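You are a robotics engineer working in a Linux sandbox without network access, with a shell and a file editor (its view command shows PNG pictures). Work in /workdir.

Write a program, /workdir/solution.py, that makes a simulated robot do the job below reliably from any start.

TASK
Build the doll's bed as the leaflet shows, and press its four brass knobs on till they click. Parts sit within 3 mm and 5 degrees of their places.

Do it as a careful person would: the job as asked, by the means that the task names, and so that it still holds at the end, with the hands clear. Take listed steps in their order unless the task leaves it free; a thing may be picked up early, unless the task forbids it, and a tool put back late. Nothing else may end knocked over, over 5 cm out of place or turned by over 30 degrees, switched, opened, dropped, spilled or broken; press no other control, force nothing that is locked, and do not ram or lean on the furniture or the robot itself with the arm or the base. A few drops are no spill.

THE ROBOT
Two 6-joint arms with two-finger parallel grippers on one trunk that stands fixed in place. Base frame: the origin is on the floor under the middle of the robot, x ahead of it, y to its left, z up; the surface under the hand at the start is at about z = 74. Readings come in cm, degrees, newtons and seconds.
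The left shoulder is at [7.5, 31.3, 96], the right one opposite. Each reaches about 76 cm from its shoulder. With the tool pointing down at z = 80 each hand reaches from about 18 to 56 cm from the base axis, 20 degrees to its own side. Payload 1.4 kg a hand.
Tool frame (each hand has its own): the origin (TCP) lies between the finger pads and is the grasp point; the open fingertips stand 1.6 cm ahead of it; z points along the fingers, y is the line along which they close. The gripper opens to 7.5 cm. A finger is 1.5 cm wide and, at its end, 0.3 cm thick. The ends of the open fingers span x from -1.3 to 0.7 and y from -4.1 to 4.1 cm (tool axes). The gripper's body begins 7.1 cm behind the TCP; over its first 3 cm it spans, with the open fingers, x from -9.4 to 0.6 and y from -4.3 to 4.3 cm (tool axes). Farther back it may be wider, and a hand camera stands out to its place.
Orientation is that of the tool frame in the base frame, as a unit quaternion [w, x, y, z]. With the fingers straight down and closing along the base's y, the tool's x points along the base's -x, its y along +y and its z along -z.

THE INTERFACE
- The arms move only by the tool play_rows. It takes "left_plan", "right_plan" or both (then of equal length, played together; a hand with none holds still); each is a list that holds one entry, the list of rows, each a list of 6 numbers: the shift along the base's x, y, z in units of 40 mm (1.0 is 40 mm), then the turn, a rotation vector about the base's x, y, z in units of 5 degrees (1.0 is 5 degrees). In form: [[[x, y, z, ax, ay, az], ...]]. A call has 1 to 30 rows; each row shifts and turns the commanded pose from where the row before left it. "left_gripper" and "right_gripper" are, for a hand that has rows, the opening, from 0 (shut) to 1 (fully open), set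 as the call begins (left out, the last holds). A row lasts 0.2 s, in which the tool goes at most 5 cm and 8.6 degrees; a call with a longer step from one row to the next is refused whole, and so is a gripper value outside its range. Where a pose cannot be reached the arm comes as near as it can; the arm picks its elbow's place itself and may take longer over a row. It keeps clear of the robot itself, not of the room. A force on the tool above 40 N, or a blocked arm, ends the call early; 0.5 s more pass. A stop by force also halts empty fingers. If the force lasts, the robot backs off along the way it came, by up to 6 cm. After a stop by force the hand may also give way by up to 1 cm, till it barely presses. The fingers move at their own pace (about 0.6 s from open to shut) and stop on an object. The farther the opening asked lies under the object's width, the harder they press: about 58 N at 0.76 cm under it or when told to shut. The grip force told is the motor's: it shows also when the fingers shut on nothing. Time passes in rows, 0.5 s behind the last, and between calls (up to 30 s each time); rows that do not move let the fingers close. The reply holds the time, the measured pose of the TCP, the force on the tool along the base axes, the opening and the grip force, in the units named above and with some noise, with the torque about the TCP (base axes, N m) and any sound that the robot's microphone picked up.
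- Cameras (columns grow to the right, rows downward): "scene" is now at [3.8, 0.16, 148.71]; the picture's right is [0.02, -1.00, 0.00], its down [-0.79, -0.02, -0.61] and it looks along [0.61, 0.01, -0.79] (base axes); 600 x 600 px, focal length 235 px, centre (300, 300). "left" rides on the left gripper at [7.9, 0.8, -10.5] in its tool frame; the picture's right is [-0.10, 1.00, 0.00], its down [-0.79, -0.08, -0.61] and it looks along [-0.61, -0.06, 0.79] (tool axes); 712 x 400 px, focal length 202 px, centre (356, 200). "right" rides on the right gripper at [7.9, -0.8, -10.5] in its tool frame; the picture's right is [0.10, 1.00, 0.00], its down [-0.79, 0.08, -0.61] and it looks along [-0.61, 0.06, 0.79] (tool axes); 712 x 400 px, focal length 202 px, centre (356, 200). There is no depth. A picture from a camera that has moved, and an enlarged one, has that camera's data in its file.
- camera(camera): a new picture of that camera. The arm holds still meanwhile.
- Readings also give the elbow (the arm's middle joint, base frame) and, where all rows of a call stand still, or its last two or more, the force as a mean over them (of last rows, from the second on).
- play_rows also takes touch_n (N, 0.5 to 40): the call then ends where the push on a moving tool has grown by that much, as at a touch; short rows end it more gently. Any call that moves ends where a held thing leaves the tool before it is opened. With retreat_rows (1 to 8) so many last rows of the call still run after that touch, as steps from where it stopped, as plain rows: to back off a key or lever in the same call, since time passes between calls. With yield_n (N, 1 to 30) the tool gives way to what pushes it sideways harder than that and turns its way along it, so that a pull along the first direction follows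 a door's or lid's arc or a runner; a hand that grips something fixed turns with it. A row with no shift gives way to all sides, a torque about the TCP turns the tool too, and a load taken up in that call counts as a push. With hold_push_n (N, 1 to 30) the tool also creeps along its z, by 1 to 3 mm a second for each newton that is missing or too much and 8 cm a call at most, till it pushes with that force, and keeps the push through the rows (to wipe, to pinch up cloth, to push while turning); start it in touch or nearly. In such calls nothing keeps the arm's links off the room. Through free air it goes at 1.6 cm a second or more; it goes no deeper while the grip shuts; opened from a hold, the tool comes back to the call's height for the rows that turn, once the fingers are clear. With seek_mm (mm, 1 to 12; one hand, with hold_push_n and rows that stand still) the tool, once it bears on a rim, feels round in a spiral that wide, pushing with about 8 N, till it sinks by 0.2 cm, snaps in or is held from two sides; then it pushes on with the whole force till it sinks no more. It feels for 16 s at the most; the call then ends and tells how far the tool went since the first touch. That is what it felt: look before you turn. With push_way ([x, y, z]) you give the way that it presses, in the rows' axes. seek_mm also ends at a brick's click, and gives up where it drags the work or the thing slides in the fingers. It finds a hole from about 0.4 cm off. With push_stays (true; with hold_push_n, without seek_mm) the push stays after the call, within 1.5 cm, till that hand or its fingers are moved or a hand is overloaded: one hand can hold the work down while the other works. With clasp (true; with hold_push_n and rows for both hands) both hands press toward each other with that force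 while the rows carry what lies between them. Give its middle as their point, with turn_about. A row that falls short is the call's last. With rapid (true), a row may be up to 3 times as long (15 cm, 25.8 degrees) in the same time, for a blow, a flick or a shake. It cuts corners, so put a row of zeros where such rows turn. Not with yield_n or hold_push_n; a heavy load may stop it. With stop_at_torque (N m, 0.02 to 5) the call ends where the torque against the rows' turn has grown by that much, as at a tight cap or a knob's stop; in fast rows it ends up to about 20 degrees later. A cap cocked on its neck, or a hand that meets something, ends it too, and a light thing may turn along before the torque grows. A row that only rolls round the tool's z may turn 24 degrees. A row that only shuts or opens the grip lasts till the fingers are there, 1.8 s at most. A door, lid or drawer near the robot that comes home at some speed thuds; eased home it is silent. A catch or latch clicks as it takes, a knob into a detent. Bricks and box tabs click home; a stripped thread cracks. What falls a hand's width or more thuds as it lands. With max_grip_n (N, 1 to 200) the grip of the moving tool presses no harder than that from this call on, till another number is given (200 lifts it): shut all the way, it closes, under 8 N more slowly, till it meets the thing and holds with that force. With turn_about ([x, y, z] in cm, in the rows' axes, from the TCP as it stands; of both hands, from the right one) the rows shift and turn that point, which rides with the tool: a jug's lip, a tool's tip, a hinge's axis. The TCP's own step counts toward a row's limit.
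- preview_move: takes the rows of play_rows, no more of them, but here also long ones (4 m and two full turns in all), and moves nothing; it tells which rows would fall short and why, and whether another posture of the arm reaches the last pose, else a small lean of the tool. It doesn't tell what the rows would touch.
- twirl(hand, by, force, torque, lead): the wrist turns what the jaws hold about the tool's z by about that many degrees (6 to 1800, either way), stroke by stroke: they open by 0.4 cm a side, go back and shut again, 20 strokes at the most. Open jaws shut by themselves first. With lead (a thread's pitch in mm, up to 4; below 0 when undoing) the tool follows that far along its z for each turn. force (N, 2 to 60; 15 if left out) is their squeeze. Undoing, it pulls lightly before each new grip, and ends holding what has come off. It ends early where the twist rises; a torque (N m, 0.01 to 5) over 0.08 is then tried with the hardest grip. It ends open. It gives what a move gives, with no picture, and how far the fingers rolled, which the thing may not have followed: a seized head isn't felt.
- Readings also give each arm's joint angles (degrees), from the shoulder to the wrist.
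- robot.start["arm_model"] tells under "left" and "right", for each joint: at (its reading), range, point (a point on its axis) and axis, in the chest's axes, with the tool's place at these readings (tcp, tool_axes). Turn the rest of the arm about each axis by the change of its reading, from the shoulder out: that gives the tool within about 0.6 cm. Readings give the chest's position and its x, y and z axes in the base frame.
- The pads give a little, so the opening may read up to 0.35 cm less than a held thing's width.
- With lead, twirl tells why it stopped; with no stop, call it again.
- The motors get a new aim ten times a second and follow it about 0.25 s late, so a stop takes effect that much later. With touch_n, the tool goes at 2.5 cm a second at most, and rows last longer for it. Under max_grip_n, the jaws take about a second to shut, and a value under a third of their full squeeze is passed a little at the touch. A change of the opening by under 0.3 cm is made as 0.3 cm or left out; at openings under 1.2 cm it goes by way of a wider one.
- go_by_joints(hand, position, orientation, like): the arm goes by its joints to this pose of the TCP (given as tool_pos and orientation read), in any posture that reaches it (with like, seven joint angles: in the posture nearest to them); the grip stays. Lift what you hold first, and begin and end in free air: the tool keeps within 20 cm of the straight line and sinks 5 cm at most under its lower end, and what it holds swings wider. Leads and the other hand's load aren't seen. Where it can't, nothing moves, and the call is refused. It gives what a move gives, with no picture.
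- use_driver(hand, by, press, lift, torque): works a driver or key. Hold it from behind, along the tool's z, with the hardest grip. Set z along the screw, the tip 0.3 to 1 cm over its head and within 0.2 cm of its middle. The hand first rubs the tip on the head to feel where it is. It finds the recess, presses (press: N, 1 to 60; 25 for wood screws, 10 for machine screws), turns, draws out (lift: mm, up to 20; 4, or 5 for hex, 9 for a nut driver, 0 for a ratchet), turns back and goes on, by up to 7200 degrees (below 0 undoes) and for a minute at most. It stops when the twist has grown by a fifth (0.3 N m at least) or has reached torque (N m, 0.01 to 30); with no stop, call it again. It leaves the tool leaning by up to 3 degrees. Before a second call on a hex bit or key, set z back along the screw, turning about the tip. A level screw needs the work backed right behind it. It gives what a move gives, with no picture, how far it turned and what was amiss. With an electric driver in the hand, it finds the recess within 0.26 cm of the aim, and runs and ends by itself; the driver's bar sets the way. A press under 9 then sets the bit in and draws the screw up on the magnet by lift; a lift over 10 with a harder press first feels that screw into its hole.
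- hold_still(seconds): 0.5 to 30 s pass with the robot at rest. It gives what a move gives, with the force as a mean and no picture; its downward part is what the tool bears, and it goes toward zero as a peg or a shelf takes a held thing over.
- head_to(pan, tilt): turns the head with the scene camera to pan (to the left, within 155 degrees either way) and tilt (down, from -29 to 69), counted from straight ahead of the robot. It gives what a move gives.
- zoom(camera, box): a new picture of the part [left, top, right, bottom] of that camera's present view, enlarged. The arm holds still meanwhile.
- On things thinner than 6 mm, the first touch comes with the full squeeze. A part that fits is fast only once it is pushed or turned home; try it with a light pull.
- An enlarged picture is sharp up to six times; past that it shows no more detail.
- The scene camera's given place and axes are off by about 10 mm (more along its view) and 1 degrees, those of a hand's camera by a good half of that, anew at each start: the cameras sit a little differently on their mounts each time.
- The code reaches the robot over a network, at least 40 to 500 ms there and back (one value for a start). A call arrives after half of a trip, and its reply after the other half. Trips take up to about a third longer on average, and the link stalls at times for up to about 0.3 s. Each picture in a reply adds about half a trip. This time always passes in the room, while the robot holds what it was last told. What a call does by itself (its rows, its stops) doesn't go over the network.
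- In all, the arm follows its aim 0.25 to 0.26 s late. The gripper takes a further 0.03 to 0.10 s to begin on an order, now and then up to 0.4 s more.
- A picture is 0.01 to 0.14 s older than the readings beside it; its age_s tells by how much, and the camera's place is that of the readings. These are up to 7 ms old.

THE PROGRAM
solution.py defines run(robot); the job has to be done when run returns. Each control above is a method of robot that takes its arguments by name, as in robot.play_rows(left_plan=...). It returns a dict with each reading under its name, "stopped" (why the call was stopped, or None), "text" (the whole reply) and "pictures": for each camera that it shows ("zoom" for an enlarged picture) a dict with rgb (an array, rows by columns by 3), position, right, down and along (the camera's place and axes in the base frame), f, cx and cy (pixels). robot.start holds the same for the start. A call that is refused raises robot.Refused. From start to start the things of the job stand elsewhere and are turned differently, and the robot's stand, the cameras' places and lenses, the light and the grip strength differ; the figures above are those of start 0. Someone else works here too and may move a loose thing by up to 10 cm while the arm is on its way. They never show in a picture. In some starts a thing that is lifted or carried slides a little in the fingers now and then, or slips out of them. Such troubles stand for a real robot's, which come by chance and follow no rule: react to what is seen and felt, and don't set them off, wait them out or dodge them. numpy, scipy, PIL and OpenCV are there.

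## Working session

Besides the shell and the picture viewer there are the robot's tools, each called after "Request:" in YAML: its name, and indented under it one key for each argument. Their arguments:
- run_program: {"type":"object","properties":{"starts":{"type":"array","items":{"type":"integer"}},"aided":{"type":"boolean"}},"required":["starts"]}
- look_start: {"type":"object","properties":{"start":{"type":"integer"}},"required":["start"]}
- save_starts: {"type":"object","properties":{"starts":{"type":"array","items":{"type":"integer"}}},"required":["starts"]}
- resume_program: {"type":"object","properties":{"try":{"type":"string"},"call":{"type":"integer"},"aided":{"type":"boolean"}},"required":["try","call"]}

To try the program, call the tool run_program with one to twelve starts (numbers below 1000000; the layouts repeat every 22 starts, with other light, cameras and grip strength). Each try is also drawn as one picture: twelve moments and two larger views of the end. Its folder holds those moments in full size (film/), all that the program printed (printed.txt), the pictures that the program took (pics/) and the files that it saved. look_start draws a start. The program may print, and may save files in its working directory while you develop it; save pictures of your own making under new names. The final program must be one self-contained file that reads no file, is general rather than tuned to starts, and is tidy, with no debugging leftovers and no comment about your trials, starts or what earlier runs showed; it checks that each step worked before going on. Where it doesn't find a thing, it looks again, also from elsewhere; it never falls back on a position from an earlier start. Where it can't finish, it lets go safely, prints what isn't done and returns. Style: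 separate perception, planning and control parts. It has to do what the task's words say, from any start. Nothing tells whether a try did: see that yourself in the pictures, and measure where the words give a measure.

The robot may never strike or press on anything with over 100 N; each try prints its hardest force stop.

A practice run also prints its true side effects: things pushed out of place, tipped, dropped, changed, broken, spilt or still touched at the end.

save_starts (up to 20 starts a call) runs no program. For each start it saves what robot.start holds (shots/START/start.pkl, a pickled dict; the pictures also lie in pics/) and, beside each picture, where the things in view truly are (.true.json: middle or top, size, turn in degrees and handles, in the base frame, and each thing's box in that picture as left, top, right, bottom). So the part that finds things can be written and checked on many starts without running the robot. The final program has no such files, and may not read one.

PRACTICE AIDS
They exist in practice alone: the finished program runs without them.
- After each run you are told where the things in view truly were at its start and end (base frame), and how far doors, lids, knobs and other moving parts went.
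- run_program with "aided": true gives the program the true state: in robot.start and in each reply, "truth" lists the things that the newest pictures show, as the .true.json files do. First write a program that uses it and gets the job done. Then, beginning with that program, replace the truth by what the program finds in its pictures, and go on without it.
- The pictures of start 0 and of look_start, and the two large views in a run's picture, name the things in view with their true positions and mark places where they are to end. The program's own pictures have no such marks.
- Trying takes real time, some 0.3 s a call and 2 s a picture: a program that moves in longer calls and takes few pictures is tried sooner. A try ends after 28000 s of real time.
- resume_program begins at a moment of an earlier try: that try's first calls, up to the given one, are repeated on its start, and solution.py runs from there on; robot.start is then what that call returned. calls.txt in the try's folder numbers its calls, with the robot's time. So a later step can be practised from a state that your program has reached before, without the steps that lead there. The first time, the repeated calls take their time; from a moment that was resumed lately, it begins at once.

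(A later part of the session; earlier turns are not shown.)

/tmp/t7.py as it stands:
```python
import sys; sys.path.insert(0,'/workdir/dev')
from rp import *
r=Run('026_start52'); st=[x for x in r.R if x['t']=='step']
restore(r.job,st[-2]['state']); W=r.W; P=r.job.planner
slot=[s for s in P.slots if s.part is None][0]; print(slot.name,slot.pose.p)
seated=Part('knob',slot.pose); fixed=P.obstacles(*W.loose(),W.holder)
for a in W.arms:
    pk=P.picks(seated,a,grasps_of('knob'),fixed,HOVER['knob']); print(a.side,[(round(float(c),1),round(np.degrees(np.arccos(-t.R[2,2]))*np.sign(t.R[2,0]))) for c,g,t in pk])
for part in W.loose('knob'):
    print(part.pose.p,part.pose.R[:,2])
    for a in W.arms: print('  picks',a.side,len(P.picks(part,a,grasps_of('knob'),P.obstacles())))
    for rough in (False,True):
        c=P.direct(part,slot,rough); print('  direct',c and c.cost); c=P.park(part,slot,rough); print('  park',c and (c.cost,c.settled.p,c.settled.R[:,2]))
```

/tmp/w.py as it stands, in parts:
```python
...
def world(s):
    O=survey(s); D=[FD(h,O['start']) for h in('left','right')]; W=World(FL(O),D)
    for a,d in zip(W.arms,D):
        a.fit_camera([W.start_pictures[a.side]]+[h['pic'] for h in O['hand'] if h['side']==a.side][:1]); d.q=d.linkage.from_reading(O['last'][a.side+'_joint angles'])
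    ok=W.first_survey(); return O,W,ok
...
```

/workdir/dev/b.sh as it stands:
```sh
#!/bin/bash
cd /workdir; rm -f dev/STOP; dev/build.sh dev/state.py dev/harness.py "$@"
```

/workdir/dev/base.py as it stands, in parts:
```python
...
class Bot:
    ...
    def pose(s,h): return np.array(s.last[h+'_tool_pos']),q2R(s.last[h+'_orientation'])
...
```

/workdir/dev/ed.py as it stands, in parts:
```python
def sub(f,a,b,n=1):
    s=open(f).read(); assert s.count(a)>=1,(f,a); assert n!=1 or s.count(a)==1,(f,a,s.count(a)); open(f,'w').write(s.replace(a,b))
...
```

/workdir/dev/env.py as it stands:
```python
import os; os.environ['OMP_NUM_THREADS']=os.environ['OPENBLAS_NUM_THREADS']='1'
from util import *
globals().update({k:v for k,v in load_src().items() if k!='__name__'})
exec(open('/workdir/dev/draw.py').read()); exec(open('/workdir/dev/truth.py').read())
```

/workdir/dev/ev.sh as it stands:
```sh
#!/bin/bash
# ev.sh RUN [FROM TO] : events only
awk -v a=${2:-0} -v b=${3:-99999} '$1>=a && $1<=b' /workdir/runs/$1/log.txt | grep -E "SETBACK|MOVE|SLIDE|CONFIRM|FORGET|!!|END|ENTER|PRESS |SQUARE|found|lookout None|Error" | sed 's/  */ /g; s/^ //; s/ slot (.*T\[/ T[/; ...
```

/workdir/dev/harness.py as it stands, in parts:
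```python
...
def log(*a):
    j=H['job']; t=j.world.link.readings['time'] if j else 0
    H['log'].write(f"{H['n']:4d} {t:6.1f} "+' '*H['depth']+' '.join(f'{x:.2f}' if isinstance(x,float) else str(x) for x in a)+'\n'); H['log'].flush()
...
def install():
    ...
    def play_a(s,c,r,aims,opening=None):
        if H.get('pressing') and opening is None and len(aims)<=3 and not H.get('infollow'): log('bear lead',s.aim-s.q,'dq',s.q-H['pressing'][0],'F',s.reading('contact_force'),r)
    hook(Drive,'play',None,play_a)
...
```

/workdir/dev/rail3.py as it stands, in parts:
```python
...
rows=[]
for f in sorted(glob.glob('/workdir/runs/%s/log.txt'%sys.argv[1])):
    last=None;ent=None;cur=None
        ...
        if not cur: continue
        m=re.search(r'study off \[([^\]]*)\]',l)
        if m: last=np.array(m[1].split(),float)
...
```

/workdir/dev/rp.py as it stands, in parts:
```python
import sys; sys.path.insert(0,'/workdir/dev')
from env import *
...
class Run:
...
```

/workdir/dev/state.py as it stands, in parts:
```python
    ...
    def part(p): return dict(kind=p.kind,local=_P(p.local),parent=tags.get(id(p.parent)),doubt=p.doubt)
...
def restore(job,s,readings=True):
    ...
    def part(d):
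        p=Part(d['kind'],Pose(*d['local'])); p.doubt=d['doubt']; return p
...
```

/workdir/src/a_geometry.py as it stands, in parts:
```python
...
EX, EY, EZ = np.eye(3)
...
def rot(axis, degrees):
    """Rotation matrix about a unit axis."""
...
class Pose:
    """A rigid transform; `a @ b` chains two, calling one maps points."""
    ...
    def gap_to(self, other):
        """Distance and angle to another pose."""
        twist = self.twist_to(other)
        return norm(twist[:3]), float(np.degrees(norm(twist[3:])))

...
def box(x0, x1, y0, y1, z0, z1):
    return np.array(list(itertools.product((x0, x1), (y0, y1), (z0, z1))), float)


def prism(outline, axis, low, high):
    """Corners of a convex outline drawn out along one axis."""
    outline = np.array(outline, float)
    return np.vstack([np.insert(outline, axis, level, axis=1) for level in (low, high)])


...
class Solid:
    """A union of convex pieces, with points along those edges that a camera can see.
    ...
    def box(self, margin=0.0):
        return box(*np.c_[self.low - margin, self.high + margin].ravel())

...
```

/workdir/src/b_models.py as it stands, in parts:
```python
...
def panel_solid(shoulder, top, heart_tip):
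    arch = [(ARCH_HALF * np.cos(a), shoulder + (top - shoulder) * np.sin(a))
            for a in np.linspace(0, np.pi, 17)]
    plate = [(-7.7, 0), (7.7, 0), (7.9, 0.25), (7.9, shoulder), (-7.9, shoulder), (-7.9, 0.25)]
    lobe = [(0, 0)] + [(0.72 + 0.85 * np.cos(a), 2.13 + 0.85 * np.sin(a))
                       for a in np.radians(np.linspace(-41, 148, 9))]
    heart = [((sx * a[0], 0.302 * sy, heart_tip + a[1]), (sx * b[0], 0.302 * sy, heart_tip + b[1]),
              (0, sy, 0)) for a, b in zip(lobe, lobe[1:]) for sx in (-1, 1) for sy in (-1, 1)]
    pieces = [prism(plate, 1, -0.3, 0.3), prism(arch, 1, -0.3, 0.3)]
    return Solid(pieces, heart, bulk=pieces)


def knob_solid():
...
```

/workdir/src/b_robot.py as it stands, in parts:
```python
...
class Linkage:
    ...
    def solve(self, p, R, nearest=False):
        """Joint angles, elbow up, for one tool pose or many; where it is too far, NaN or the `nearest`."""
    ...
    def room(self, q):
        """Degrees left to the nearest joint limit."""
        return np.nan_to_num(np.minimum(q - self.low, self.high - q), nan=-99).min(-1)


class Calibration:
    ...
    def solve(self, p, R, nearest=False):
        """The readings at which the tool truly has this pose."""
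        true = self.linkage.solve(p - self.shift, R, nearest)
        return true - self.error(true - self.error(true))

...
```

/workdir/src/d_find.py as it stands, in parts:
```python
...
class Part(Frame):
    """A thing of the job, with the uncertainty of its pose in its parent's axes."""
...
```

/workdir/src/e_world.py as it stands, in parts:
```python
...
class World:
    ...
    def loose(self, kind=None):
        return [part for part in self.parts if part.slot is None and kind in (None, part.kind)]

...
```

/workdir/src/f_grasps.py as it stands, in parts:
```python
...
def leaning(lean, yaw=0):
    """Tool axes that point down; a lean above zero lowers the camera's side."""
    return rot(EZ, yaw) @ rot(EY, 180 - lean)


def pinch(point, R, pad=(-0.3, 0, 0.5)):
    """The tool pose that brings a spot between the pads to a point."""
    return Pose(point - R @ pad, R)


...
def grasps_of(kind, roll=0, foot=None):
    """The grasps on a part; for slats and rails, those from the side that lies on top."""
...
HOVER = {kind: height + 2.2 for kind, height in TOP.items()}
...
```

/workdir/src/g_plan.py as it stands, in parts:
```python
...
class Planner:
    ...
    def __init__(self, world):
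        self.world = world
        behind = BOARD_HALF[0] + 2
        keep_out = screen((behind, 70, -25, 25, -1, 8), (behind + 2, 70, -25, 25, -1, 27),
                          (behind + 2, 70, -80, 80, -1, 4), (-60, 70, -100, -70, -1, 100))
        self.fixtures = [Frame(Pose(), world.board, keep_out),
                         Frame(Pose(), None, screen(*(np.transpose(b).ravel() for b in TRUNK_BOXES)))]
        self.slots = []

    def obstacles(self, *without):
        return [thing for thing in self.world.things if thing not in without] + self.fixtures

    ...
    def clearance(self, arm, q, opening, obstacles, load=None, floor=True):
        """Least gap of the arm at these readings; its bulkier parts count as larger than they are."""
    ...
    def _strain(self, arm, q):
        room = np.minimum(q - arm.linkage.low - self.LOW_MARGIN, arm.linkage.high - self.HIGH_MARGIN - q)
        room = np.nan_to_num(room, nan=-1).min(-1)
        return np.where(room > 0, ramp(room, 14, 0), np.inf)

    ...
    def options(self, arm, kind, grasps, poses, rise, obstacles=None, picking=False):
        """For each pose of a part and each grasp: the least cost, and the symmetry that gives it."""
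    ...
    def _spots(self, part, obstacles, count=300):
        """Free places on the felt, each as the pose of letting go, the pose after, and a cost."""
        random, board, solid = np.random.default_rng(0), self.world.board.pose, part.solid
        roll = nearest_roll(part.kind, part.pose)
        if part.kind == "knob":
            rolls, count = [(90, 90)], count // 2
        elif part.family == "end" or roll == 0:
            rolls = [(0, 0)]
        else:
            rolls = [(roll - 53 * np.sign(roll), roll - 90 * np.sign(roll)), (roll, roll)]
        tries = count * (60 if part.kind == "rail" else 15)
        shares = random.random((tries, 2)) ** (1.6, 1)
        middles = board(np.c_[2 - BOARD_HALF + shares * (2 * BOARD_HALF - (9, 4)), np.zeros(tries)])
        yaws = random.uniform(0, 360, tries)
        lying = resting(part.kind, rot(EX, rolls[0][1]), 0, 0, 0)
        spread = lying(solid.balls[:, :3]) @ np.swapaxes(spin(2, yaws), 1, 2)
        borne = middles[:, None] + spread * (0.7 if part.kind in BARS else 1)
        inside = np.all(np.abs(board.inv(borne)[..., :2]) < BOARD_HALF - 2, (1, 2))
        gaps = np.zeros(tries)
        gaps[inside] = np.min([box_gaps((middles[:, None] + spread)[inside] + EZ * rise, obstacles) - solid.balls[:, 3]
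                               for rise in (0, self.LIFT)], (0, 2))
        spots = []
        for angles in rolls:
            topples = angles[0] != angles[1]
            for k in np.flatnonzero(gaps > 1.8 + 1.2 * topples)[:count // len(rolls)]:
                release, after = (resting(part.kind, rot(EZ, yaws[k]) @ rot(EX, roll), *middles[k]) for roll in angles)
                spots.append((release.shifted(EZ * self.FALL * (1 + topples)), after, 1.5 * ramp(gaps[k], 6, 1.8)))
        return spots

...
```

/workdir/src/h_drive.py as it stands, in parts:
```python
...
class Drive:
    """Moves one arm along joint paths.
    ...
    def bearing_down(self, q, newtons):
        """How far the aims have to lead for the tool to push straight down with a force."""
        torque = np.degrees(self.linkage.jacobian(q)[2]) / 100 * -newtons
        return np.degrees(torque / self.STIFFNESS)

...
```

```bash
cd /workdir; cat > /tmp/b1.py <<'E'
import sys,re,glob; sys.path.insert(0,'/workdir/dev')
from rp import *
rows=[]
for d in sorted(glob.glob('/workdir/runs/02[4-6]_*')):
    try: r=Run(os.path.basename(d))
    except Exception as e: continue
    L=open(d+'/log.txt').read().split('\n'); moves=[x for x in r.R if x['t']=='move']
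    n=None
    for i,l in enumerate(L):
        t=l.split()
        if len(t)>3 and t[2]=='PRESS': side=t[-3]; dq=np.zeros(6)
        if len(t)>3 and t[2]=='newtons':
            n=float(t[3]); call=int(t[0]); m=[x for x in moves if x['n']<=call and x['side']==side][-1]; q=m['q']
            arm={a.side:a for a in r.W.arms}[side]; lead=Drive.bearing_down(arm.drive,q,n)
            blocked=any('blocked' in x or 'force' in x for x in L[i+1:i+2])
            bl=[x for x in L[i+1:i+4] if 'bear lead' in x]
            if not bl: continue
            a=[np.array(x.replace(',',' ').split(),float) for x in re.findall(r'\[([^\]]*)\]',bl[0])]
            if not blocked: dq=a[1]; err=a[0]
            else: err=lead+Drive.DROOP-dq
            A,B=arm.linkage.pose(q+dq),arm.linkage.pose(q+dq+err); g=A.gap_to(B)
            if n>=29: rows.append((g[0],g[1],n,blocked,err.round(1),os.path.basename(d),call,(B.p-A.p).round(1),round(B.p[2],1),a[2][2]))
rows.sort(key=lambda x:-x[0])
for x in rows[:26]: print(f'{x[0]:.1f} {x[1]:.1f}',*x[2:])
print()
for x in [x for x in rows if x[2]>=35 and not x[3]]: print(f'{x[0]:.1f} {x[1]:.1f}',*x[2:])
E
python /tmp/b1.py
```

```text
16.8 32.9 35.0 True [ 0.1 11.2  7.5 14.   4.2 -0.5] 025_start47 935 [-11.4   3.5 -11.8] 79.4 2.8
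16.7 32.9 35.0 True [-0.1 11.4  7.2 14.1  4.2 -0.4] 025_start47 959 [-11.3   3.3 -11.8] 79.6 4.3
16.1 29.2 35.0 True [-0.1 10.8  8.1 10.3 -0.8 -0.1] 026_start63 1262 [-10.7  -3.5 -11.6] 76.1 5.6
16.0 30.9 29.0 True [ 0.1 10.2  6.1 14.4  3.9 -0.2] 026_start56 780 [ -9.7   4.5 -12. ] 80.6 3.3
15.6 28.5 35.0 True [ 0.  10.9  7.9  9.7 -0.  -0.4] 026_start62 1036 [ -9.7  -4.1 -11.6] 77.1 2.7
15.3 28.1 35.0 True [-0.1 11.5  6.5 10.1  0.6 -0.5] 026_start62 1011 [ -9.2  -4.1 -11.5] 77.1 3.2
14.7 28.4 35.0 True [-0.2 11.   6.9 10.4 -3.   0. ] 026_start60 669 [ -8.2  -4.7 -11.2] 80.8 3.8
14.7 28.2 35.0 True [-0.  11.5  6.5 10.  -3.6  0.1] 026_start60 762 [ -8.   -4.3 -11.5] 81.0 4.0
14.6 27.9 35.0 True [-0.  11.1  7.   9.7 -3.5  0.1] 026_start60 738 [ -8.1  -4.4 -11.3] 80.8 4.1
14.5 28.0 30.0 False [ 0.1  9.6  6.4 11.9  3.6 -0.5] 025_start47 934 [ -9.5   2.9 -10.5] 80.7 26.8
14.4 27.9 30.0 False [-0.   9.8  6.  12.   3.6 -0.4] 025_start47 958 [ -9.5   2.7 -10.5] 80.9 28.5
14.4 27.0 30.0 False [-0.2  8.8  6.8 11.3 -0.5 -0.4] 026_start62 986 [ -9.5  -4.2 -10. ] 78.3 22.2
14.4 27.3 35.0 True [-0.1 11.3  6.6  9.3 -3.6  0.2] 026_start60 785 [ -7.8  -4.2 -11.4] 80.8 3.5
14.3 27.7 35.0 True [-0.2 11.1  6.3 10.1 -3.4  0.2] 026_start60 714 [ -7.9  -4.4 -11.1] 80.8 3.8
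14.3 26.0 30.0 False [ 0.1 10.5  5.2 10.3 -0.6 -0. ] 026_start63 1284 [ -9.1  -2.8 -10.7] 77.5 27.4
14.2 26.7 30.0 False [-0.1  9.5  5.9 11.3 -1.9  0. ] 026_start53 898 [ -9.5  -3.4 -10.1] 78.0 26.8
14.1 26.4 29.0 False [-0.3  8.8  6.3 11.2 -0.5 -0.4] 026_start62 983 [-9.1 -4.1 -9.9] 78.6 22.3
14.1 25.4 30.0 False [ 0.   9.6  6.2  9.5 -0.8 -0. ] 026_start63 1238 [ -9.1  -2.8 -10.4] 77.3 24.4
14.0 27.0 29.0 False [ 0.1  9.3  6.  11.6  3.5 -0.5] 025_start47 931 [ -9.2   2.7 -10.3] 81.0 23.4
14.0 26.8 29.0 False [ 0.2  9.2  6.2 11.3  3.5 -0.4] 025_start47 955 [ -9.    2.8 -10.3] 81.2 24.6
13.9 24.7 30.0 False [-0.1  9.1  7.1  8.5 -0.7 -0.1] 026_start63 1261 [ -8.9  -2.9 -10.2] 77.4 24.3
13.9 25.8 29.0 False [-0.1  9.2  5.7 10.9 -1.9  0.1] 026_start53 895 [-9.1 -3.3 -9.9] 78.3 23.7
13.6 24.5 29.0 False [ 0.   9.5  5.8  9.2 -0.7  0. ] 026_start63 1281 [ -8.6  -2.7 -10.2] 77.8 24.0
13.6 24.8 29.0 False [ 0.1  9.7  5.2  9.9 -0.8  0.1] 026_start63 1235 [ -8.8  -2.7 -10.1] 77.6 24.7
13.6 24.3 29.0 False [-0.   9.4  6.   8.9 -0.6 -0. ] 026_start63 1258 [ -8.6  -2.8 -10.2] 77.7 27.2
13.5 26.0 35.0 False [-0.2  9.3  8.4  8.3  1.6 -0.4] 026_start62 889 [ -8.5   2.  -10.3] 82.0 28.8

13.5 26.0 35.0 False [-0.2  9.3  8.4  8.3  1.6 -0.4] 026_start62 889 [ -8.5   2.  -10.3] 82.0 28.8
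11.2 21.8 35.0 False [ 0.1  9.3  6.4  6.  -0.7  0.4] 025_start50 881 [-6.5  2.5 -8.8] 83.8 27.5
11.0 21.3 35.0 False [ 0.   9.3  6.   5.9 -0.7  0.2] 025_start50 903 [-6.3  2.4 -8.7] 83.6 30.2
9.9 16.1 35.0 False [ 0.   9.2  5.7  1.2  0.4 -0.1] 026_start54 818 [-5.5 -0.6 -8.2] 80.1 29.9
9.0 13.2 35.0 False [ 0.   9.   5.  -0.9 -0.1  0.1] 026_start60 886 [-4.2 -0.  -8. ] 80.0 28.7
8.1 14.5 35.0 False [-0.   7.7  5.3  1.4  1.7 -0.3] 026_start58 1211 [-4.3 -2.8 -6.3] 82.4 27.8
7.6 15.4 35.0 False [ 0.   6.9  5.6  2.6 -2.5  0.5] 025_start51 857 [-3.3  3.8 -5.7] 86.7 28.4
7.6 15.2 35.0 False [-0.   7.2  5.4  2.4 -1.9  0.3] 026_start63 1382 [-3.9  2.7 -5.9] 87.0 29.7
7.1 13.9 35.0 False [ 0.1  6.3  5.3  2.2  1.7 -0.3] 025_start46 883 [-5.  -1.7 -4.8] 84.2 27.2
7.1 14.2 35.0 False [ 0.1  6.2  5.1  2.7  1.8 -0.3] 025_start46 904 [-5.1 -1.7 -4.7] 84.3 28.7
7.0 14.0 35.0 False [ 0.   6.9  5.2  2.  -0.2 -0.2] 026_start62 1158 [-4.   1.8 -5.5] 87.2 28.2
6.4 9.1 35.0 False [ 0.2  7.1  4.9 -3.1  1.8  0.2] 025_start47 1289 [-2.5 -1.5 -5.7] 82.7 29.9
6.4 13.3 35.0 False [ 0.   5.6  5.5  2.  -2.3  0.3] 025_start50 1097 [-3.6  2.7 -4.6] 88.2 26.5
6.2 10.9 35.0 False [-0.   6.3  5.  -0.3  0.1  0.2] 026_start55 991 [-3.3 -2.2 -4.8] 83.8 29.6
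5.1 9.4 35.0 False [ 0.1  5.   4.7 -0.3 -0.2  0.1] 026_start60 1148 [-3.6  0.  -3.6] 85.0 26.5
```

```bash
cd /workdir; bash dev/ev.sh 026_start52 690 900 | head -20; cat > /tmp/t10.py <<'E'
import sys; sys.path.insert(0,'/workdir/dev')
from rp import *
import matplotlib; matplotlib.use('Agg'); import matplotlib.pyplot as plt
r=Run('026_start52'); st=[x for x in r.R if x['t']=='step']
restore(r.job,st[-2]['state']); W=r.W; P=r.job.planner
print(W.board.pose.p,[(p.kind,p.pose.p.round(0)) for p in W.loose()],W.holder.pose.p)
slot=[s for s in P.slots if s.part is None][0]; part=W.loose('knob')[0]
picks=[P.picks(part,a,grasps_of('knob'),P.obstacles()) for a in W.arms]
for a,pk in zip(W.arms,picks): print(a.side,[(round(float(c),1),t.R[:,2].round(2)) for c,g,t in pk])
sp=P._spots(part,P.obstacles(part)); print(len(sp))
rel,sett,cr=zip(*sp)
seated=Part('knob',slot.pose); fixed=P.obstacles(*W.loose(),W.holder)
puts=[P.picks(seated,a,grasps_of('knob'),fixed,HOVER['knob']) for a in W.arms]
def legs(ends,poses):
    cost=np.full((2,len(poses)),np.inf)
    for k,(arm,own) in enumerate(zip(W.arms,ends)):
        if own:
            before,grasps,_=zip(*own[:14]); cost[k]=(P.options(arm,'knob',grasps,poses,5)[0]+before).min(1)
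    return cost
th,on=legs(picks,rel),legs(puts,sett)
print('there',np.isfinite(th).sum(1),'onward',np.isfinite(on).sum(1),'both',(np.isfinite(th.min(0))&np.isfinite(on.min(0))).sum())
for k in np.flatnonzero(np.isfinite(on.min(0))): print(sett[k].p.round(0),sett[k].R[:,2].round(1),th[:,k].round(1),on[:,k].round(1))
E
python /tmp/t10.py
```

```text
692 CONFIRM True far knob of the short end (48.7,-30.6,89.1 y-0.1 t0.5) T[49.9, -30.7, 88.9] y125.0 t0
693 PRESS (48.7,-30.6,89.1 y-0.1 t0.5) right lean 10
705 !! play_rows None heard: snap
711 MOVE knob (32.4,-39.3,76.0 y-45.5 t90.0) -> park (34.0,10.6,76.2 y-120.0 t90.0) right cost 17.8 lean 15
730 MOVE knob (34.0,10.6,76.0 y41.5 t90.0) -> park (32.2,7.2,76.2 y-134.8 t90.0) left cost 17.5 lean 30
742 MOVE knob (32.2,7.2,76.0 y26.8 t90.0) -> park (32.2,7.2,76.2 y-134.8 t90.0) left cost 17.5 lean 30
753 MOVE knob (32.2,7.2,76.0 y26.8 t90.0) -> park (32.2,7.2,76.2 y-134.8 t90.0) left cost 17.5 lean 15
765 MOVE knob (32.2,7.2,76.0 y26.8 t90.0) -> park (32.2,7.2,76.2 y-134.8 t90.0) left cost 17.5 lean 30
776 MOVE knob (32.2,7.2,76.0 y26.8 t90.0) -> park (32.2,7.2,76.2 y-134.8 t90.0) left cost 17.5 lean 30
788 MOVE knob (32.2,7.2,76.0 y26.8 t90.0) -> park (32.2,7.2,76.2 y-134.8 t90.0) left cost 17.5 lean 30
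799 MOVE knob (32.2,7.2,76.0 y26.8 t90.0) -> park (32.2,7.2,76.2 y-134.8 t90.0) left cost 17.5 lean 30
811 MOVE knob (32.2,7.2,76.0 y26.8 t90.0) -> park (32.2,7.2,76.2 y-134.8 t90.0) left cost 17.5 lean 30
822 MOVE knob (32.2,7.2,76.0 y26.8 t90.0) -> park (32.2,7.2,76.2 y-134.8 t90.0) left cost 17.5 lean 30
834 MOVE knob (32.2,7.2,76.0 y26.8 t90.0) -> park (32.2,7.2,76.2 y-134.8 t90.0) left cost 17.5 lean 30
845 MOVE knob (32.2,7.2,76.0 y26.8 t90.0) -> park (32.2,7.2,76.2 y-134.8 t90.0) left cost 17.5 lean 30
857 MOVE knob (32.2,7.2,76.0 y26.8 t90.0) -> park (32.2,7.2,76.2 y-134.8 t90.0) left cost 17.3 lean 15
870 MOVE knob (32.2,7.2,76.0 y26.8 t90.0) -> park (32.2,7.2,76.2 y-134.8 t90.0) left cost 17.5 lean 30
882 MOVE knob (32.2,7.2,76.0 y26.8 t90.0) -> park (32.2,7.2,76.2 y-134.8 t90.0) left cost 17.5 lean 30
893 MOVE knob (32.2,7.2,76.0 y26.8 t90.0) -> park (32.2,7.2,76.2 y-134.8 t90.0) left cost 17.5 lean 30Traceback (most recent call last):
  File "/tmp/t10.py", line 3, in <module>
    import matplotlib; matplotlib.use('Agg'); import matplotlib.pyplot as plt
    ^^^^^^^^^^^^^^^^^
ModuleNotFoundError: No module named 'matplotlib'
```

```bash
cd /workdir; sed -i '/matplotlib/d' /tmp/t10.py; python /tmp/t10.py | head -50
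```

```text
[ 47.81 -19.66  74.9 ] [('knob', array([32.,  7., 76.]))] [ 47.2  -53.19  74.9 ]
left [(1.2, array([ 0.12, -0.23, -0.97])), (1.2, array([ 0.23, -0.45, -0.87])), (1.6, array([ 0.32, -0.63, -0.71]))]
right [(1.9, array([ 0.12, -0.23, -0.97]))]
150
there [46 51] onward [0 0] both 0
```

```bash
cd /workdir; cat > /tmp/t11.py <<'E'
import sys; sys.path.insert(0,'/workdir/dev')
from rp import *
np.set_printoptions(precision=1,suppress=True,linewidth=200)
r=Run('026_start52'); st=[x for x in r.R if x['t']=='step']
restore(r.job,st[-2]['state']); W=r.W; P=r.job.planner
slot=[s for s in P.slots if s.part is None][0]
fixed=P.obstacles(*W.loose(),W.holder)
for a in W.arms:
  print(a.side,a.linkage.low,a.linkage.high)
  for lean in (-52,-60,-75,-90,60,75,90):
    for yaw in range(0,360,15):
        T=slot.pose@Pose(R=rot(EZ,yaw))@pinch(np.zeros(3),leaning(lean),(-0.1,0,1.0))
        qs=np.array([a.calibration.solve(T.p+EZ*h,T.R) for h in (0,HOVER['knob'])])
        if np.all(a.linkage.room(qs)>0):
            print(lean,yaw,qs[0],P._strain(a,qs),P.clearance(a,qs,3.3,fixed),[ (getattr(b,'kind','fix'),round(float(P.clearance(a,qs[0],3.3,[b],floor=False)),1)) for b in fixed if P.clearance(a,qs[0],3.3,[b],floor=False)<0.3])
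E
python /tmp/t11.py; grep -n "TRUNK_BOXES\|LINK_BALLS" -A4 src/b_robot.py | head -40
```

```text
left [-173.  -88.   22.  -88.  -88. -118.] [148. 118. 175.  88.  88. 118.]
-52 45 [-29.4  47.5  70.   78.5  52.6 -69.1] [0.6 inf] [-0.3  1.7] [('tall panel', -0.3)]
-52 60 [-28.6  32.9  94.3  51.   54.7 -91.6] [0. 0.] [-0.2  1.8] [('tall panel', -0.2)]
-52 75 [ -29.6   20.5  114.6   23.5   52.  -116.5] [inf inf] [-0.2  1.8] [('tall panel', -0.2)]
-52 180 [-73.3  21.1 113.4  25.1 -45.9 112.5] [0.9 0.9] [-0.4  0.8] [('fix', -0.4)]
-52 195 [-74.1  33.7  92.9  52.7 -48.3  87.6] [0. 0.] [-0.7  0.5] [('fix', -0.7)]
-52 210 [-73.3  48.4  68.3  80.2 -46.   65.4] [0.7 inf] [-0.3  0.4] [('fix', -0.3)]
-60 60 [-27.4  35.7  95.6  49.   62.7 -89.2] [0. 0.] [-0.2  1.5] [('tall panel', -0.2)]
-60 180 [-74.7  23.1 117.6  15.  -53.6 114.8] [inf inf] [-0.5  0.2] [('fix', -0.5)]
-60 195 [-75.4  36.7  94.   51.2 -56.3  84.8] [0. 0.] [-0.5 -0.1] [('fix', -0.5)]
-75 60 [-26.3  42.7  95.9  47.7  77.6 -83.2] [0.5 0.5] [-0.3  0.9] [('tall panel', -0.3)]
-75 195 [-76.4  44.   93.5  52.1 -71.   77.3] [0.1 0.1] [-5.3 -2.5] [('fix', -5.3)]
60 0 [-68.1  15.9 109.4  21.6 -50.8 -54.7] [0. 0.] [-3.5 -0.9] [('fix', -3.5)]
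60 15 [-69.2  28.1  89.7  53.2 -56.2 -82.8] [0. 0.] [-3.5 -0.9] [('fix', -3.5)]
60 240 [-33.6  27.2  91.1  51.1  62.5  78.4] [0. 0.] [-0.3  1.9] [('tall panel', -0.3)]
60 255 [-34.8  15.3 110.3  20.2  56.8  50.6] [0. 0.] [-0.2  1.8] [('tall panel', -0.2)]
60 270 [-37.6   7.4 123.2  -0.3  45.3  30.1] [0. 0.] [-0.1  1.8] [('tall panel', -0.1)]
60 285 [-42.2   2.3 131.  -11.6  29.9  15.5] [0. 0.] [-0.1  1.8] [('tall panel', -0.1)]
60 300 [-48.3  -0.3 134.8 -16.4  12.1   3.8] [0. 0.] [-0.1  1.8] [('tall panel', -0.1)]
60 315 [-54.8  -0.2 134.7 -16.4  -6.5  -7.1] [0. 0.] [-1.4 -0.2] [('fix', -1.4)]
60 330 [-60.8   2.6 130.7 -11.3 -24.3 -18.9] [0. 0.] [-3.5 -0.9] [('fix', -3.5)]
60 345 [-65.3   7.9 122.6   0.4 -39.5 -33.8] [0. 0.] [-3.5 -0.9] [('fix', -3.5)]
75 0 [-72.3  16.6 121.5  -6.2 -64.6 -43.1] [0. 0.] [-3.5 -3.5] [('fix', -3.5)]
75 15 [-73.2  32.3  92.3  53.1 -71.4 -90.4] [0.1 0.1] [-3.5 -3.5] [('fix', -3.5)]
75 240 [-29.5  30.8  94.5  48.8  77.8  84.4] [0.6 0.6] [-0.3  2. ] [('tall panel', -0.3)]
75 255 [-30.5  16.  122.6  -8.5  70.4  38.7] [0. 0.] [-0.2  1.9] [('tall panel', -0.2)]
75 270 [-33.7   9.6 136.5 -33.5  55.2  18.8] [0. 0.] [-0.1  1.8] [('tall panel', -0.1)]
75 285 [-39.3   4.9 144.8 -44.2  36.    8.6] [0. 0.] [-0.1  1.8] [('tall panel', -0.1)]
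75 300 [-47.2   2.1 148.9 -48.3  14.1   1.6] [0. 0.] [-0.   1.8] [('tall panel', -0.0)]
75 315 [-56.    2.2 148.8 -48.3  -8.9  -4.6] [0. 0.] [-0.7 -0.7] [('fix', -0.7)]
75 330 [-63.8   5.2 144.4 -43.9 -30.7 -11.7] [0. 0.] [-3. -3.] [('fix', -3.0)]
75 345 [-69.3   9.9 135.9 -32.7 -49.7 -22.2] [0. 0.] [-3.5 -3.5] [('fix', -3.5)]
90 0 [-75.   29.2 133.4 -75.  -73.4  -1.3] [0.4 0.2] [-2.6 -2.6] [('fix', -2.6)]
90 255 [-27.9  28.9 134.  -75.2  78.8  -1.3] [0.6 0.6] [-0.2  1.9] [('tall panel', -0.2)]
90 270 [-31.1  23.6 144.6 -80.7  60.6  -1.3] [0.8 0.2] [-0.1  1.9] [('tall panel', -0.1)]
90 285 [-37.3  19.5 152.6 -84.8  39.3  -1.3] [inf 0.4] [-0.1  1.9] [('tall panel', -0.1), ('fix', 0.1)]
90 300 [-46.5  17.3 157.  -87.1  15.2  -1.3] [inf 0.5] [-1.   1.9] [('tall panel', 0.1), ('fix', -1.0)]
90 315 [-56.9  17.4 156.9 -87.1 -10.2  -1.3] [inf 0.5] [-1.   0.7] [('fix', -1.0)]
90 330 [-65.9  19.7 152.2 -84.7 -34.3  -1.3] [inf 0.4] [-1.3 -1.3] [('fix', -1.3)]
90 345 [-71.9  23.9 144.  -80.5 -55.3  -1.3] [0.7 0.2] [-2.4 -2.4] [('fix', -2.4)]
right [-148.  -88.   22.  -88.  -88. -118.] [173. 118. 175.  88.  88. 118.]
-52 150 [ 72.2  30.8  98.8  62.   52.8 -70.5] [0. 0.] [-0.3  1.1] [('fix', -0.3)]
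-52 165 [ 72.6  18.  117.4  38.1  53.9 -93.8] [0. 0.] [-0.7  0.8] [('fix', -0.7)]
-52 285 [ 19.7  18.4 116.8  39.  -47.9  97.5] [0. 0.] [-0.2  1.8] [('tall panel', -0.2)]
-52 300 [ 20.2  31.2  98.2  62.8 -46.8  74.3] [0. 0.] [-0.2  1.8] [('tall panel', -0.2)]
-60 150 [ 73.5  35.4  98.2  64.7  59.9 -64.4] [0. 0.] [-1.6  0.2] [('fix', -1.6)]
-60 165 [ 74.2  21.1 119.5  33.9  62.  -92.1] [0. 0.] [-0.5 -0.1] [('fix', -0.5)]
-60 285 [ 18.1  21.6 118.8  35.1 -55.9  95.6] [0. 0.] [-0.2  1.6] [('tall panel', -0.2)]
-60 300 [ 18.9  35.8  97.5  65.6 -53.8  68.2] [0.  0.1] [-0.2  1.5] [('tall panel', -0.2)]
-75 150 [ 74.6  47.1  93.5  78.4  72.3 -45.4] [0.6 0.9] [-5.3 -5. ] [('fix', -5.3)]
-75 165 [ 75.5  28.4 122.7  24.2  77.  -91.2] [0.5 0.5] [-3.4 -0.7] [('fix', -3.4)]
-75 285 [ 16.8  29.  121.5  26.6 -70.9  93.8] [0.1 0.1] [-0.2  1.2] [('tall panel', -0.2)]
-75 300 [ 17.7  47.6  92.7  79.6 -66.   49. ] [0.7 inf] [-0.3  0.9] [('slat', -0.0), ('tall panel', -0.3)]
60 0 [ 64.6   0.2 128.7  11.2  53.1  47. ] [0. 0.] [-3.5 -0.9] [('fix', -3.5)]
60 15 [ 60.4  -7.3 138.6  -4.4  39.7  28.1] [0. 0.] [-3.5 -0.9] [('fix', -3.5)]
60 30 [ 53.9 -12.2 144.2 -11.8  22.3  14. ] [0. 0.] [-3.5 -0.9] [('fix', -3.5)]
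60 45 [ 46.  -13.9 146.  -13.9   2.7   2.1] [0. 0.] [-1.3 -0.1] [('fix', -1.3)]
60 60 [ 38.1 -12.1 144.1 -11.7 -16.8  -9.9] [0. 0.] [-0.1  1.8] [('tall panel', -0.1)]
60 75 [ 31.7  -7.1 138.3  -4.  -34.1 -24. ] [0. 0.] [-0.1  1.8] [('tall panel', -0.1)]
60 90 [ 27.6   0.6 128.3  11.9 -47.3 -43.2] [0. 0.] [-0.1  1.8] [('tall panel', -0.1)]
60 105 [ 25.7  11.5 113.2  37.9 -54.9 -69.6] [0. 0.] [-0.2  1.8] [('tall panel', -0.2)]
60 120 [ 25.5  25.1  94.7  68.4 -55.6 -99.4] [0.  0.3] [-0.3  1.9] [('tall panel', -0.3)]
60 330 [ 66.8  24.6  95.4  67.3  61.6 103. ] [0.2 0.2] [-3.5 -0.9] [('fix', -3.5)]
60 345 [ 66.6  11.  113.8  36.8  60.8  73.2] [0. 0.] [-3.5 -0.9] [('fix', -3.5)]
75 0 [ 69.7   2.1 141.4 -19.2  66.4  35.3] [0. 0.] [-3.5 -3.5] [('fix', -3.5)]
75 15 [ 64.9  -4.4 152.5 -37.6  49.2  18.6] [0. 0.] [-3.5 -3.5] [('fix', -3.5)]
75 30 [ 56.7  -9.6 158.7 -44.1  27.4   9.3] [0.5 0.2] [-2.9 -2.9] [('fix', -2.9)]
75 45 [ 45.9 -11.7 160.8 -45.6   2.7   2.2] [0.6 0.3] [-0.6 -0.6] [('fix', -0.6)]
75 60 [ 35.2  -9.5 158.6 -44.  -22.   -5. ] [0.5 0.2] [-0.   1.8] [('tall panel', -0.0)]
75 75 [ 27.1  -4.2 152.2 -37.1 -43.7 -14.4] [0. 0.] [-0.1  1.8] [('tall panel', -0.1)]
75 90 [ 22.5   2.4 140.8 -18.2 -60.7 -31.6] [0. 0.] [-0.1  1.8] [('tall panel', -0.1)]
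75 105 [ 20.7  14.5 119.3  28.7 -70.3 -71.3] [0. 0.] [-0.2  1.9] [('tall panel', -0.2)]
75 345 [ 71.5  13.8 120.3  26.5  76.3  74. ] [0.5 0.5] [-3.5 -3.5] [('fix', -3.5)]
90 0 [ 73.   20.2 152.4 -83.6  74.8   2.3] [1.  0.3] [-2.6 -2.6] [('fix', -2.6)]
90 90 [ 19.2  20.4 152.  -83.4 -69.1   2.3] [1.  0.3] [-2.2  0.5] [('rail', -1.6), ('slat', 0.3), ('slat', -2.2), ('tall panel', -0.1)]
90 105 [ 17.7  25.9 141.  -78.1 -85.6   2.3] [inf inf] [-2.4  0.5] [('rail', -2.1), ('slat', -0.4), ('slat', -2.4), ('tall panel', -0.2)]
56:LINK_BALLS = {1: beads((0, 0, 16), (0, 0, 26.4), 7.0, 2), 2: beads((-6, 0, 4), (-6, 0, 24.5), 5.5, 5),
57-              3: beads((-5, 0, 7.4), (-8.5, 0, 7.4), 4.3, 2)}
58:TRUNK_BOXES = np.array([[(-15, -42, 0), (17.5, 42, 92)], [(-6, -4, 90), (5.5, 4, 160)]], float)
59-
60-
61-def gripper_balls(opening):
62-    finger = FINGER_BALLS + (0, opening / 2, 0, 0)
```

```bash
cd /workdir; sed -n 95,264p src/a_geometry.py; sed -n 1,70p src/b_robot.py
```

```text
    def shifted(self, shift):
        return Pose(self.p + shift, self.R)

    def turned(self, R, about):
        return Pose(about + R @ (self.p - about), R @ self.R)

    def twist_to(self, other):
        """Shift and turn (radians) that lead to another pose."""
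        return np.r_[other.p - self.p, turn_of(other.R @ self.R.T)]

    def gap_to(self, other):
        """Distance and angle to another pose."""
        twist = self.twist_to(other)
        return norm(twist[:3]), float(np.degrees(norm(twist[3:])))

    def toward(self, other, share):
        R = rot_vec(share * turn_of(other.R @ self.R.T)) @ self.R
        return Pose(self.p + share * (other.p - self.p), R)


def flat_pose(x, y, z, yaw):
    return Pose((x, y, z), rot(EZ, yaw))


def box(x0, x1, y0, y1, z0, z1):
    return np.array(list(itertools.product((x0, x1), (y0, y1), (z0, z1))), float)


def prism(outline, axis, low, high):
    """Corners of a convex outline drawn out along one axis."""
    outline = np.array(outline, float)
    return np.vstack([np.insert(outline, axis, level, axis=1) for level in (low, high)])


def lathe(profile, sides=24):
    """Corners of a convex (radius, height) profile turned about z."""
    angle = np.arange(sides) * 2 * np.pi / sides
    return np.array([(r * np.cos(a), r * np.sin(a), z) for r, z in profile for a in angle])


def mirrored(pieces, axis=0):
    sign = np.where(np.arange(3) == axis, -1, 1)
    return list(pieces) + [piece * sign for piece in pieces]


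class Solid:
    """A union of convex pieces, with points along those edges that a camera can see.

    `lines` are edges drawn on its faces, `bulk` a few boxes that enclose it, and `veil` is
    the margin within which it counts as hiding what lies behind it.
    """

    def __init__(self, pieces, lines=(), bulk=None, spacing=0.08, sharp=30.0, veil=0.0):
        self.pieces, self.veil = pieces, veil
        self.corners = np.vstack(pieces)
        self.low, self.high = self.corners.min(0), self.corners.max(0)
        self.centre = (self.low + self.high) / 2
        self.radius = norm(self.high - self.low) / 2
        self.bulk = np.array([(b.min(0), b.max(0)) for b in bulk or [self.corners]])
        self.balls = np.vstack([self._fill(low, high) for low, high in self.bulk])
        hulls = [ConvexHull(piece) for piece in pieces]
        planes = [np.unique(hull.equations.round(6) + 0.0, axis=0) for hull in hulls]
        self.planes = np.vstack(planes)
        self.first_plane = np.cumsum([0] + [len(p) for p in planes[:-1]])
        rows = [row for hull in hulls for row in self._hull_edges(hull, spacing)]
        edges = self._creases(np.vstack(rows))
        drawn = [self._sample(np.array(a), np.array(b), np.array(n), np.array(n), spacing)
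                 for a, b, n in lines]
        edges = np.vstack([edges] + drawn)
        self.points, self.tangents, self.normals_a, self.normals_b = np.split(edges, 4, axis=1)
        bend = np.sum(self.normals_a * self.normals_b, 1)
        self.sharp = (bend < np.cos(np.radians(sharp))) | (bend > 0.99999)
        foot = self.points - np.sum(self.points * self.tangents, 1)[:, None] * self.tangents
        lines = np.c_[foot + 0.0013, np.abs(self.tangents)].round(2)
        self.lines = np.unique(lines, axis=0, return_inverse=True)[1].ravel()

    @staticmethod
    def _fill(low, high):
        """Balls (x, y, z, radius) that roughly fill a box."""
        radius = max((high - low).min() / 2, 0.6, (high - low).max() / 30)
        counts = np.maximum(np.round((high - low) / (2 * radius)), 1).astype(int)
        steps = [low[a] + (np.arange(counts[a]) + 0.5) / counts[a] * (high - low)[a] for a in range(3)]
        return np.array([(*point, radius) for point in itertools.product(*steps)])

    @staticmethod
    def _sample(a, b, normal_a, normal_b, spacing):
        count = max(1, int(round(norm(b - a) / spacing)))
        points = a + (np.arange(count)[:, None] + 0.5) / count * (b - a)
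        return np.c_[points, np.tile(np.r_[unit(b - a), normal_a, normal_b], (count, 1))]

    def _hull_edges(self, hull, spacing):
        normals = hull.equations[:, :3]
        for i, neighbours in enumerate(hull.neighbors):
            for k, j in enumerate(neighbours):
                if j > i and normals[i] @ normals[j] < 0.9995:
                    a, b = hull.points[np.delete(hull.simplices[i], k)]
                    yield self._sample(a, b, normals[i], normals[j], spacing)

    def _creases(self, edges):
        """Drops the seams between pieces; inner corners count as lines on a face."""
        points, tangents, first, second = np.split(edges, 4, axis=1)
        angle = (np.arange(24) + 0.37) * np.pi / 12
        ring = (np.cos(angle)[:, None, None] * first
                + np.sin(angle)[:, None, None] * cross(tangents, first))
        inside = np.array([self.depth(points + 0.02 * way) > 0 for way in ring])
        own = (np.sum(ring * first, 2) < 0) & (np.sum(ring * second, 2) < 0)
        filled = inside.sum(0)
        alone = filled == own.sum(0)
        keep = alone | ((np.abs(filled - 12) > 1) & (filled < 22))
        outward = unit(np.sum(ring * ~inside[..., None], 0))
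        edges = np.c_[points, tangents, np.where(alone[:, None], first, outward),
                      np.where(alone[:, None], second, outward)]
        return edges[keep]

    def box(self, margin=0.0):
        return box(*np.c_[self.low - margin, self.high + margin].ravel())

    def depth(self, points):
        """How deep points lie in the solid; below zero outside."""
        height = points @ self.planes[:, :3].T + self.planes[:, 3]
        return -np.maximum.reduceat(height, self.first_plane, axis=1).min(1)

    def hides(self, points, eye, grow=-0.015):
        """Whether the solid, grown by a margin, lies between the eye and each point."""
        rays = eye - points
        offset = self.centre - points
        share = np.clip(np.sum(offset * rays, 1) / np.sum(rays * rays, 1), 0, 1)
        near = np.linalg.norm(offset - share[:, None] * rays, axis=1) < self.radius + abs(grow)
        hidden = np.zeros(len(points), bool)
        if near.any():
            height = points[near] @ self.planes[:, :3].T + self.planes[:, 3] - grow
            slope = rays[near] @ self.planes[:, :3].T
            slope = np.where(np.abs(slope) < 1e-9, 1e-9, slope)
            meets = -height / slope
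            enter = np.maximum.reduceat(np.where(slope < 0, meets, 0), self.first_plane, axis=1)
            leave = np.minimum.reduceat(np.where(slope > 0, meets, 1), self.first_plane, axis=1)
            hidden[near] = (np.maximum(enter, 0) < np.minimum(leave, 1)).any(1)
        return hidden


class Frame:
    """A pose that may ride on another frame; a frame with a solid is a body."""

    def __init__(self, local, parent=None, solid=None):
        self.local, self.parent, self.solid = local, parent, solid

    @property
    def pose(self):
        return self.local if self.parent is None else self.parent.pose @ self.local

    def place(self, pose, parent=None):
        self.parent = parent
        self.local = pose if parent is None else parent.pose.inv @ pose

    def rides_on(self, frame):
        return self is frame or (self.parent is not None and self.parent.rides_on(frame))


def box_gaps(points, bodies):
    """Distance from each point to the nearest of the boxes that enclose these bodies."""
    flat = np.reshape(points, (-1, 3)).astype(np.float32)
    gaps = np.full(len(flat), 50.0, np.float32)
    for body in bodies:
        pose = body.pose
        local = (flat - pose.p.astype(np.float32)) @ pose.R.astype(np.float32)
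        for low, high in body.solid.bulk.astype(np.float32):
            outside = np.maximum(np.maximum(low - local, local - high), 0)
            np.minimum(gaps, np.einsum("na,na->n", outside, outside) ** 0.5, out=gaps)
    return gaps.reshape(np.shape(points)[:-1])


# ======================================================================================
# Models of the robot (the gripper in its tool frame)
# ======================================================================================

FULL_OPENING, TIP_Z = 7.5, 1.6

# Cuts through a finger: z, front x, back x, and inner and outer y from its gripping face.
FINGER_CUTS = np.array([(TIP_Z, 0.6, -0.5, 0, 0.26), (0, 0.66, -1.96, 0, 0.5),
                        (-1, 0.66, -2.84, 0.07, 0.71), (-3, 0.72, -4.64, 0.2, 1.43),
                        (-4.2, 0.75, -6.8, 0.26, 1.9), (-5, 0.78, -9.6, 0.3, 2.2)])


def finger_solid(side):
    cuts = [box(back, front, side * inner, side * outer, z, z)
            for z, front, back, inner, outer in FINGER_CUTS]
    pieces = [np.vstack(pair) for pair in zip(cuts, cuts[1:])]
    return Solid(pieces, bulk=pieces, sharp=100, veil=0.12)


def screen(*boxes):
    pieces = [box(*limits) for limits in boxes]
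    return Solid(pieces, bulk=pieces, spacing=50, veil=0.2)


FINGER_SOLIDS = {side: finger_solid(side) for side in (1, -1)}
FINGER_FEET = {side: screen((-9.8, 0.8, -2 * side, 2.2 * side, -6.8, -5)) for side in (1, -1)}
PALM = screen((-10, 0.6, -4.9, 4.9, -9.3, -5.6), (-7.5, -1.3, -3.1, 3.1, -20, -9))
CAMERA_MOUNT = screen((-2, 8, -2, 2, -12.6, -11), (6.5, 12, -3.3, 3.3, -15, -9.5))
LINK_SCREENS = {1: screen((-6.5, 6.5, -6.5, 6.5, 0, 32)),
                2: screen((-10.5, -1.5, -4.5, 4.5, -3, 28)),
                3: screen((-4, 4, -4, 4, -3, 4), (-11.5, -3.5, -3.4, 3.4, 3, 11))}


def beads(start, end, radius, count):
    return np.c_[np.linspace(start, end, count), np.full(count, radius)]


def finger_balls():
    """Balls (x, y, z, radius) that fill the finger on the side of +y."""
    balls = []
    for z in (TIP_Z - 0.14, 1.0, 0.4, -0.4, -1.4, -2.6, -3.8, -5.0):
        _, front, back, _, outer = (np.interp(-z, -FINGER_CUTS[:, 0], c) for c in FINGER_CUTS.T)
        r = outer / 2
        count = int(np.ceil((front - back) / (0.7 + 1.2 * r))) + 1
        balls.append(beads((front - r, r, z), (back + r, r, z), r, count))
    return np.vstack(balls + [beads((-0.4, 1.1, -6.2), (-8.8, 1.1, -6.2), 1.4, 4)])


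FINGER_BALLS = finger_balls()
PALM_BALLS = np.vstack([beads((-1.2, y, -7.6), (-8.2, y, -7.6), 2.3, 4) for y in (-3, 0, 3)]
                       + [beads((-4.4, 0, -11), (-4.4, 0, -17), 3.8, 3),
                          beads((0.5, 0, -11.8), (5.5, 0, -11.8), 1.6, 3),
                          beads((9.3, -0.8, -12.3), (9.3, 0.8, -12.3), 3.0, 2)])
LINK_BALLS = {1: beads((0, 0, 16), (0, 0, 26.4), 7.0, 2), 2: beads((-6, 0, 4), (-6, 0, 24.5), 5.5, 5),
              3: beads((-5, 0, 7.4), (-8.5, 0, 7.4), 4.3, 2)}
TRUNK_BOXES = np.array([[(-15, -42, 0), (17.5, 42, 92)], [(-6, -4, 90), (5.5, 4, 160)]], float)


def gripper_balls(opening):
    finger = FINGER_BALLS + (0, opening / 2, 0, 0)
    return np.vstack([finger, finger * (1, -1, 1, 1), PALM_BALLS])


def spin(axis, degrees):
    """Rotation matrices about axis 0, 1 or 2 for an array of angles."""
    c, s = np.cos(np.radians(degrees)), np.sin(np.radians(degrees))
    a, b = (axis + 1) % 3, (axis + 2) % 3
    R = np.zeros(np.shape(degrees) + (3, 3))
```

```bash
cd /workdir; python - <<'E'
import sys; sys.path.insert(0,'dev'); from ed import *
sub(M,'''    pieces = [prism(plate, 1, -0.3, 0.3), prism(arch, 1, -0.3, 0.3)]
    return Solid(pieces, heart, bulk=pieces)
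''','''    pieces = [prism(plate, 1, -0.3, 0.3), prism(arch, 1, -0.3, 0.3)]
    steps = [box(-x, x, -0.3, 0.3, low, high) for (x, low), (_, high) in zip(arch[:8:2], arch[2::2])]
    return Solid(pieces, heart, bulk=pieces[:1] + steps)
''')
sub(P,'''        self.slots = []

    def obstacles''','''        self.slots, self.random = [], np.random.default_rng(0)

    def obstacles''')
sub(P,'''random, board, solid = np.random.default_rng(0), self.world.board.pose, part.solid''','''random, board, solid = self.random, self.world.board.pose, part.solid''')
E
cat dev/ed.py; dev/b.sh; python /tmp/t7.py;  bash dev/ev.sh 026_start49 | cut -c1-170; grep -n "study off\|steer\|dip\|ENTER" runs/026_start49/log.txt | sed -n 1,200p | awk '$2>=195 && $2<=260' | cut -c1-200 | tail -32
```

```text
def sub(f,a,b,n=1):
    s=open(f).read(); assert s.count(a)>=1,(f,a); assert n!=1 or s.count(a)==1,(f,a,s.count(a)); open(f,'w').write(s.replace(a,b))
def between(f,a,b,new):
    s=open(f).read(); assert s.count(a)==1,(f,a,s.count(a)); i=s.index(a); j=s.index(b,i) if b else len(s); open(f,'w').write(s[:i]+new+s[j:])
A,M,B,F,D,W,G,P,R,H,J=[f'/workdir/src/{n}.py' for n in 'a_geometry b_models b_robot c_fit d_find e_world f_grasps g_plan h_drive i_hand j_job'.split()]
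3261 solution.py
near knob of the tall end [31.69 -3.49 93.16]
left [(0.1, -15), (0.1, -30), (0.1, 30), (0.1, -45), (0.3, 15), (0.4, -60), (0.9, 0), (1.1, -75), (2.3, -90)]
right [(0.0, -15), (0.0, 15), (0.0, 30), (0.0, -30), (0.1, -45), (0.4, -60), (0.4, 0), (1.5, -75), (1.9, 45)]
[32.22  7.24 76.  ] [ 0.45 -0.89  0.  ]
  picks left 3
  picks right 1
  direct None
  park (np.float64(1.9362760389866525), array([32.19, 11.13, 76.  ]), array([0.78, 0.62, 0.  ]))
  direct None
  park (np.float64(3.599100397245581), array([33.72,  9.92, 76.  ]), array([0.62, 0.79, 0.  ]))
8 found ['tall end(57.6,28.8 y179.6)', 'short end(50.2,0.2 y99.4)', 'tall panel(49.5,-20.7,75.5 y-0.4)', 'short panel(49.6,-1
17 MOVE slat (36.0,24.9 y99.1) -> park (47.3,52.9,75.1 y96.9) left cost 4.8 lean 15
31 MOVE knob (36.3,9.6,76.0 y93.9 t87.2) -> park (34.5,-25.8,76.2 y39.6 t90.0) right cost 4.3 lean 3
52 MOVE knob (42.3,1.3,76.0 y-21.5 t93.7) -> park (34.2,-16.4,76.2 y50.4 t90.0) right cost 4.7 lean 34
55 MOVE knob (60.2,-0.3,76.0 y117.3 t90.2) -> park (34.9,46.1,76.2 y-51.7 t90.0) left cost 8.9 rough True lean 45
60 MOVE knob (42.3,1.1,76.0 y-38.8 t88.6) -> park (34.2,-16.4,76.2 y50.4 t90.0) right cost 5.1 lean 29
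72 MOVE knob (60.2,-0.4,76.0 y99.4 t91.6) -> park (35.9,45.6,76.2 y-74.4 t90.0) left cost 8.8 lean 32
91 MOVE tall end (57.7,28.7 y-0.7) -> tall end (42.8,19.3 y-0.5) left cost 1.2 lean 15
117 CONFIRM True tall end (43.0,19.2 y-0.5) T[41.6, 18.9, 83.5] y-90.0 t0
117 MOVE short end (50.2,0.2 y99.4) -> short end (42.8,-7.7 y179.5) right cost 2.0 lean 15
157 CONFIRM True short end (42.8,-7.6 y-0.3) T[41.7, -8.0, 81.5] y90.0 t0
157 MOVE rail (51.2,34.5 y2.9) -> far rail (48.7,5.7,79.3 y-90.3) left cost 1.9 lean 0
T 199 CONFIRM False far rail (48.3,5.9,80.4 y-90.2 t15.4) T[41.6, 19.0, 83.5] y-90.0 t0
204 CONFIRM False far rail (48.3,5.9,80.4 y-90.2 t15.9) T[41.6, 19.0, 83.5] y-90.0 t0
204 SETBACK the far rail isn't in its place
210 FORGET knob (35.6,-15.6,76.0 y27.2 t90.0)
210 found ['knob(34.7,-16.4,76.0 y3.5 t78.4)']
210 MOVE rail (48.3,5.8,80.4 y-90.2 t15.4) -> far rail (48.8,5.8,79.3 y89.7) right cost 5.1 rough True lean 28
223 FORGET short end (42.8,-7.5 y-0.4)
223 found ['short end(40.2,-4.7 y158.3)']
232 END ile "solution.py", line 3204, in near_truth
269: 213  393.3    steer [ 0.1 -0.6 -0.3  0.  -0.1 -0.   0.1 -0.6 -0.4]
```

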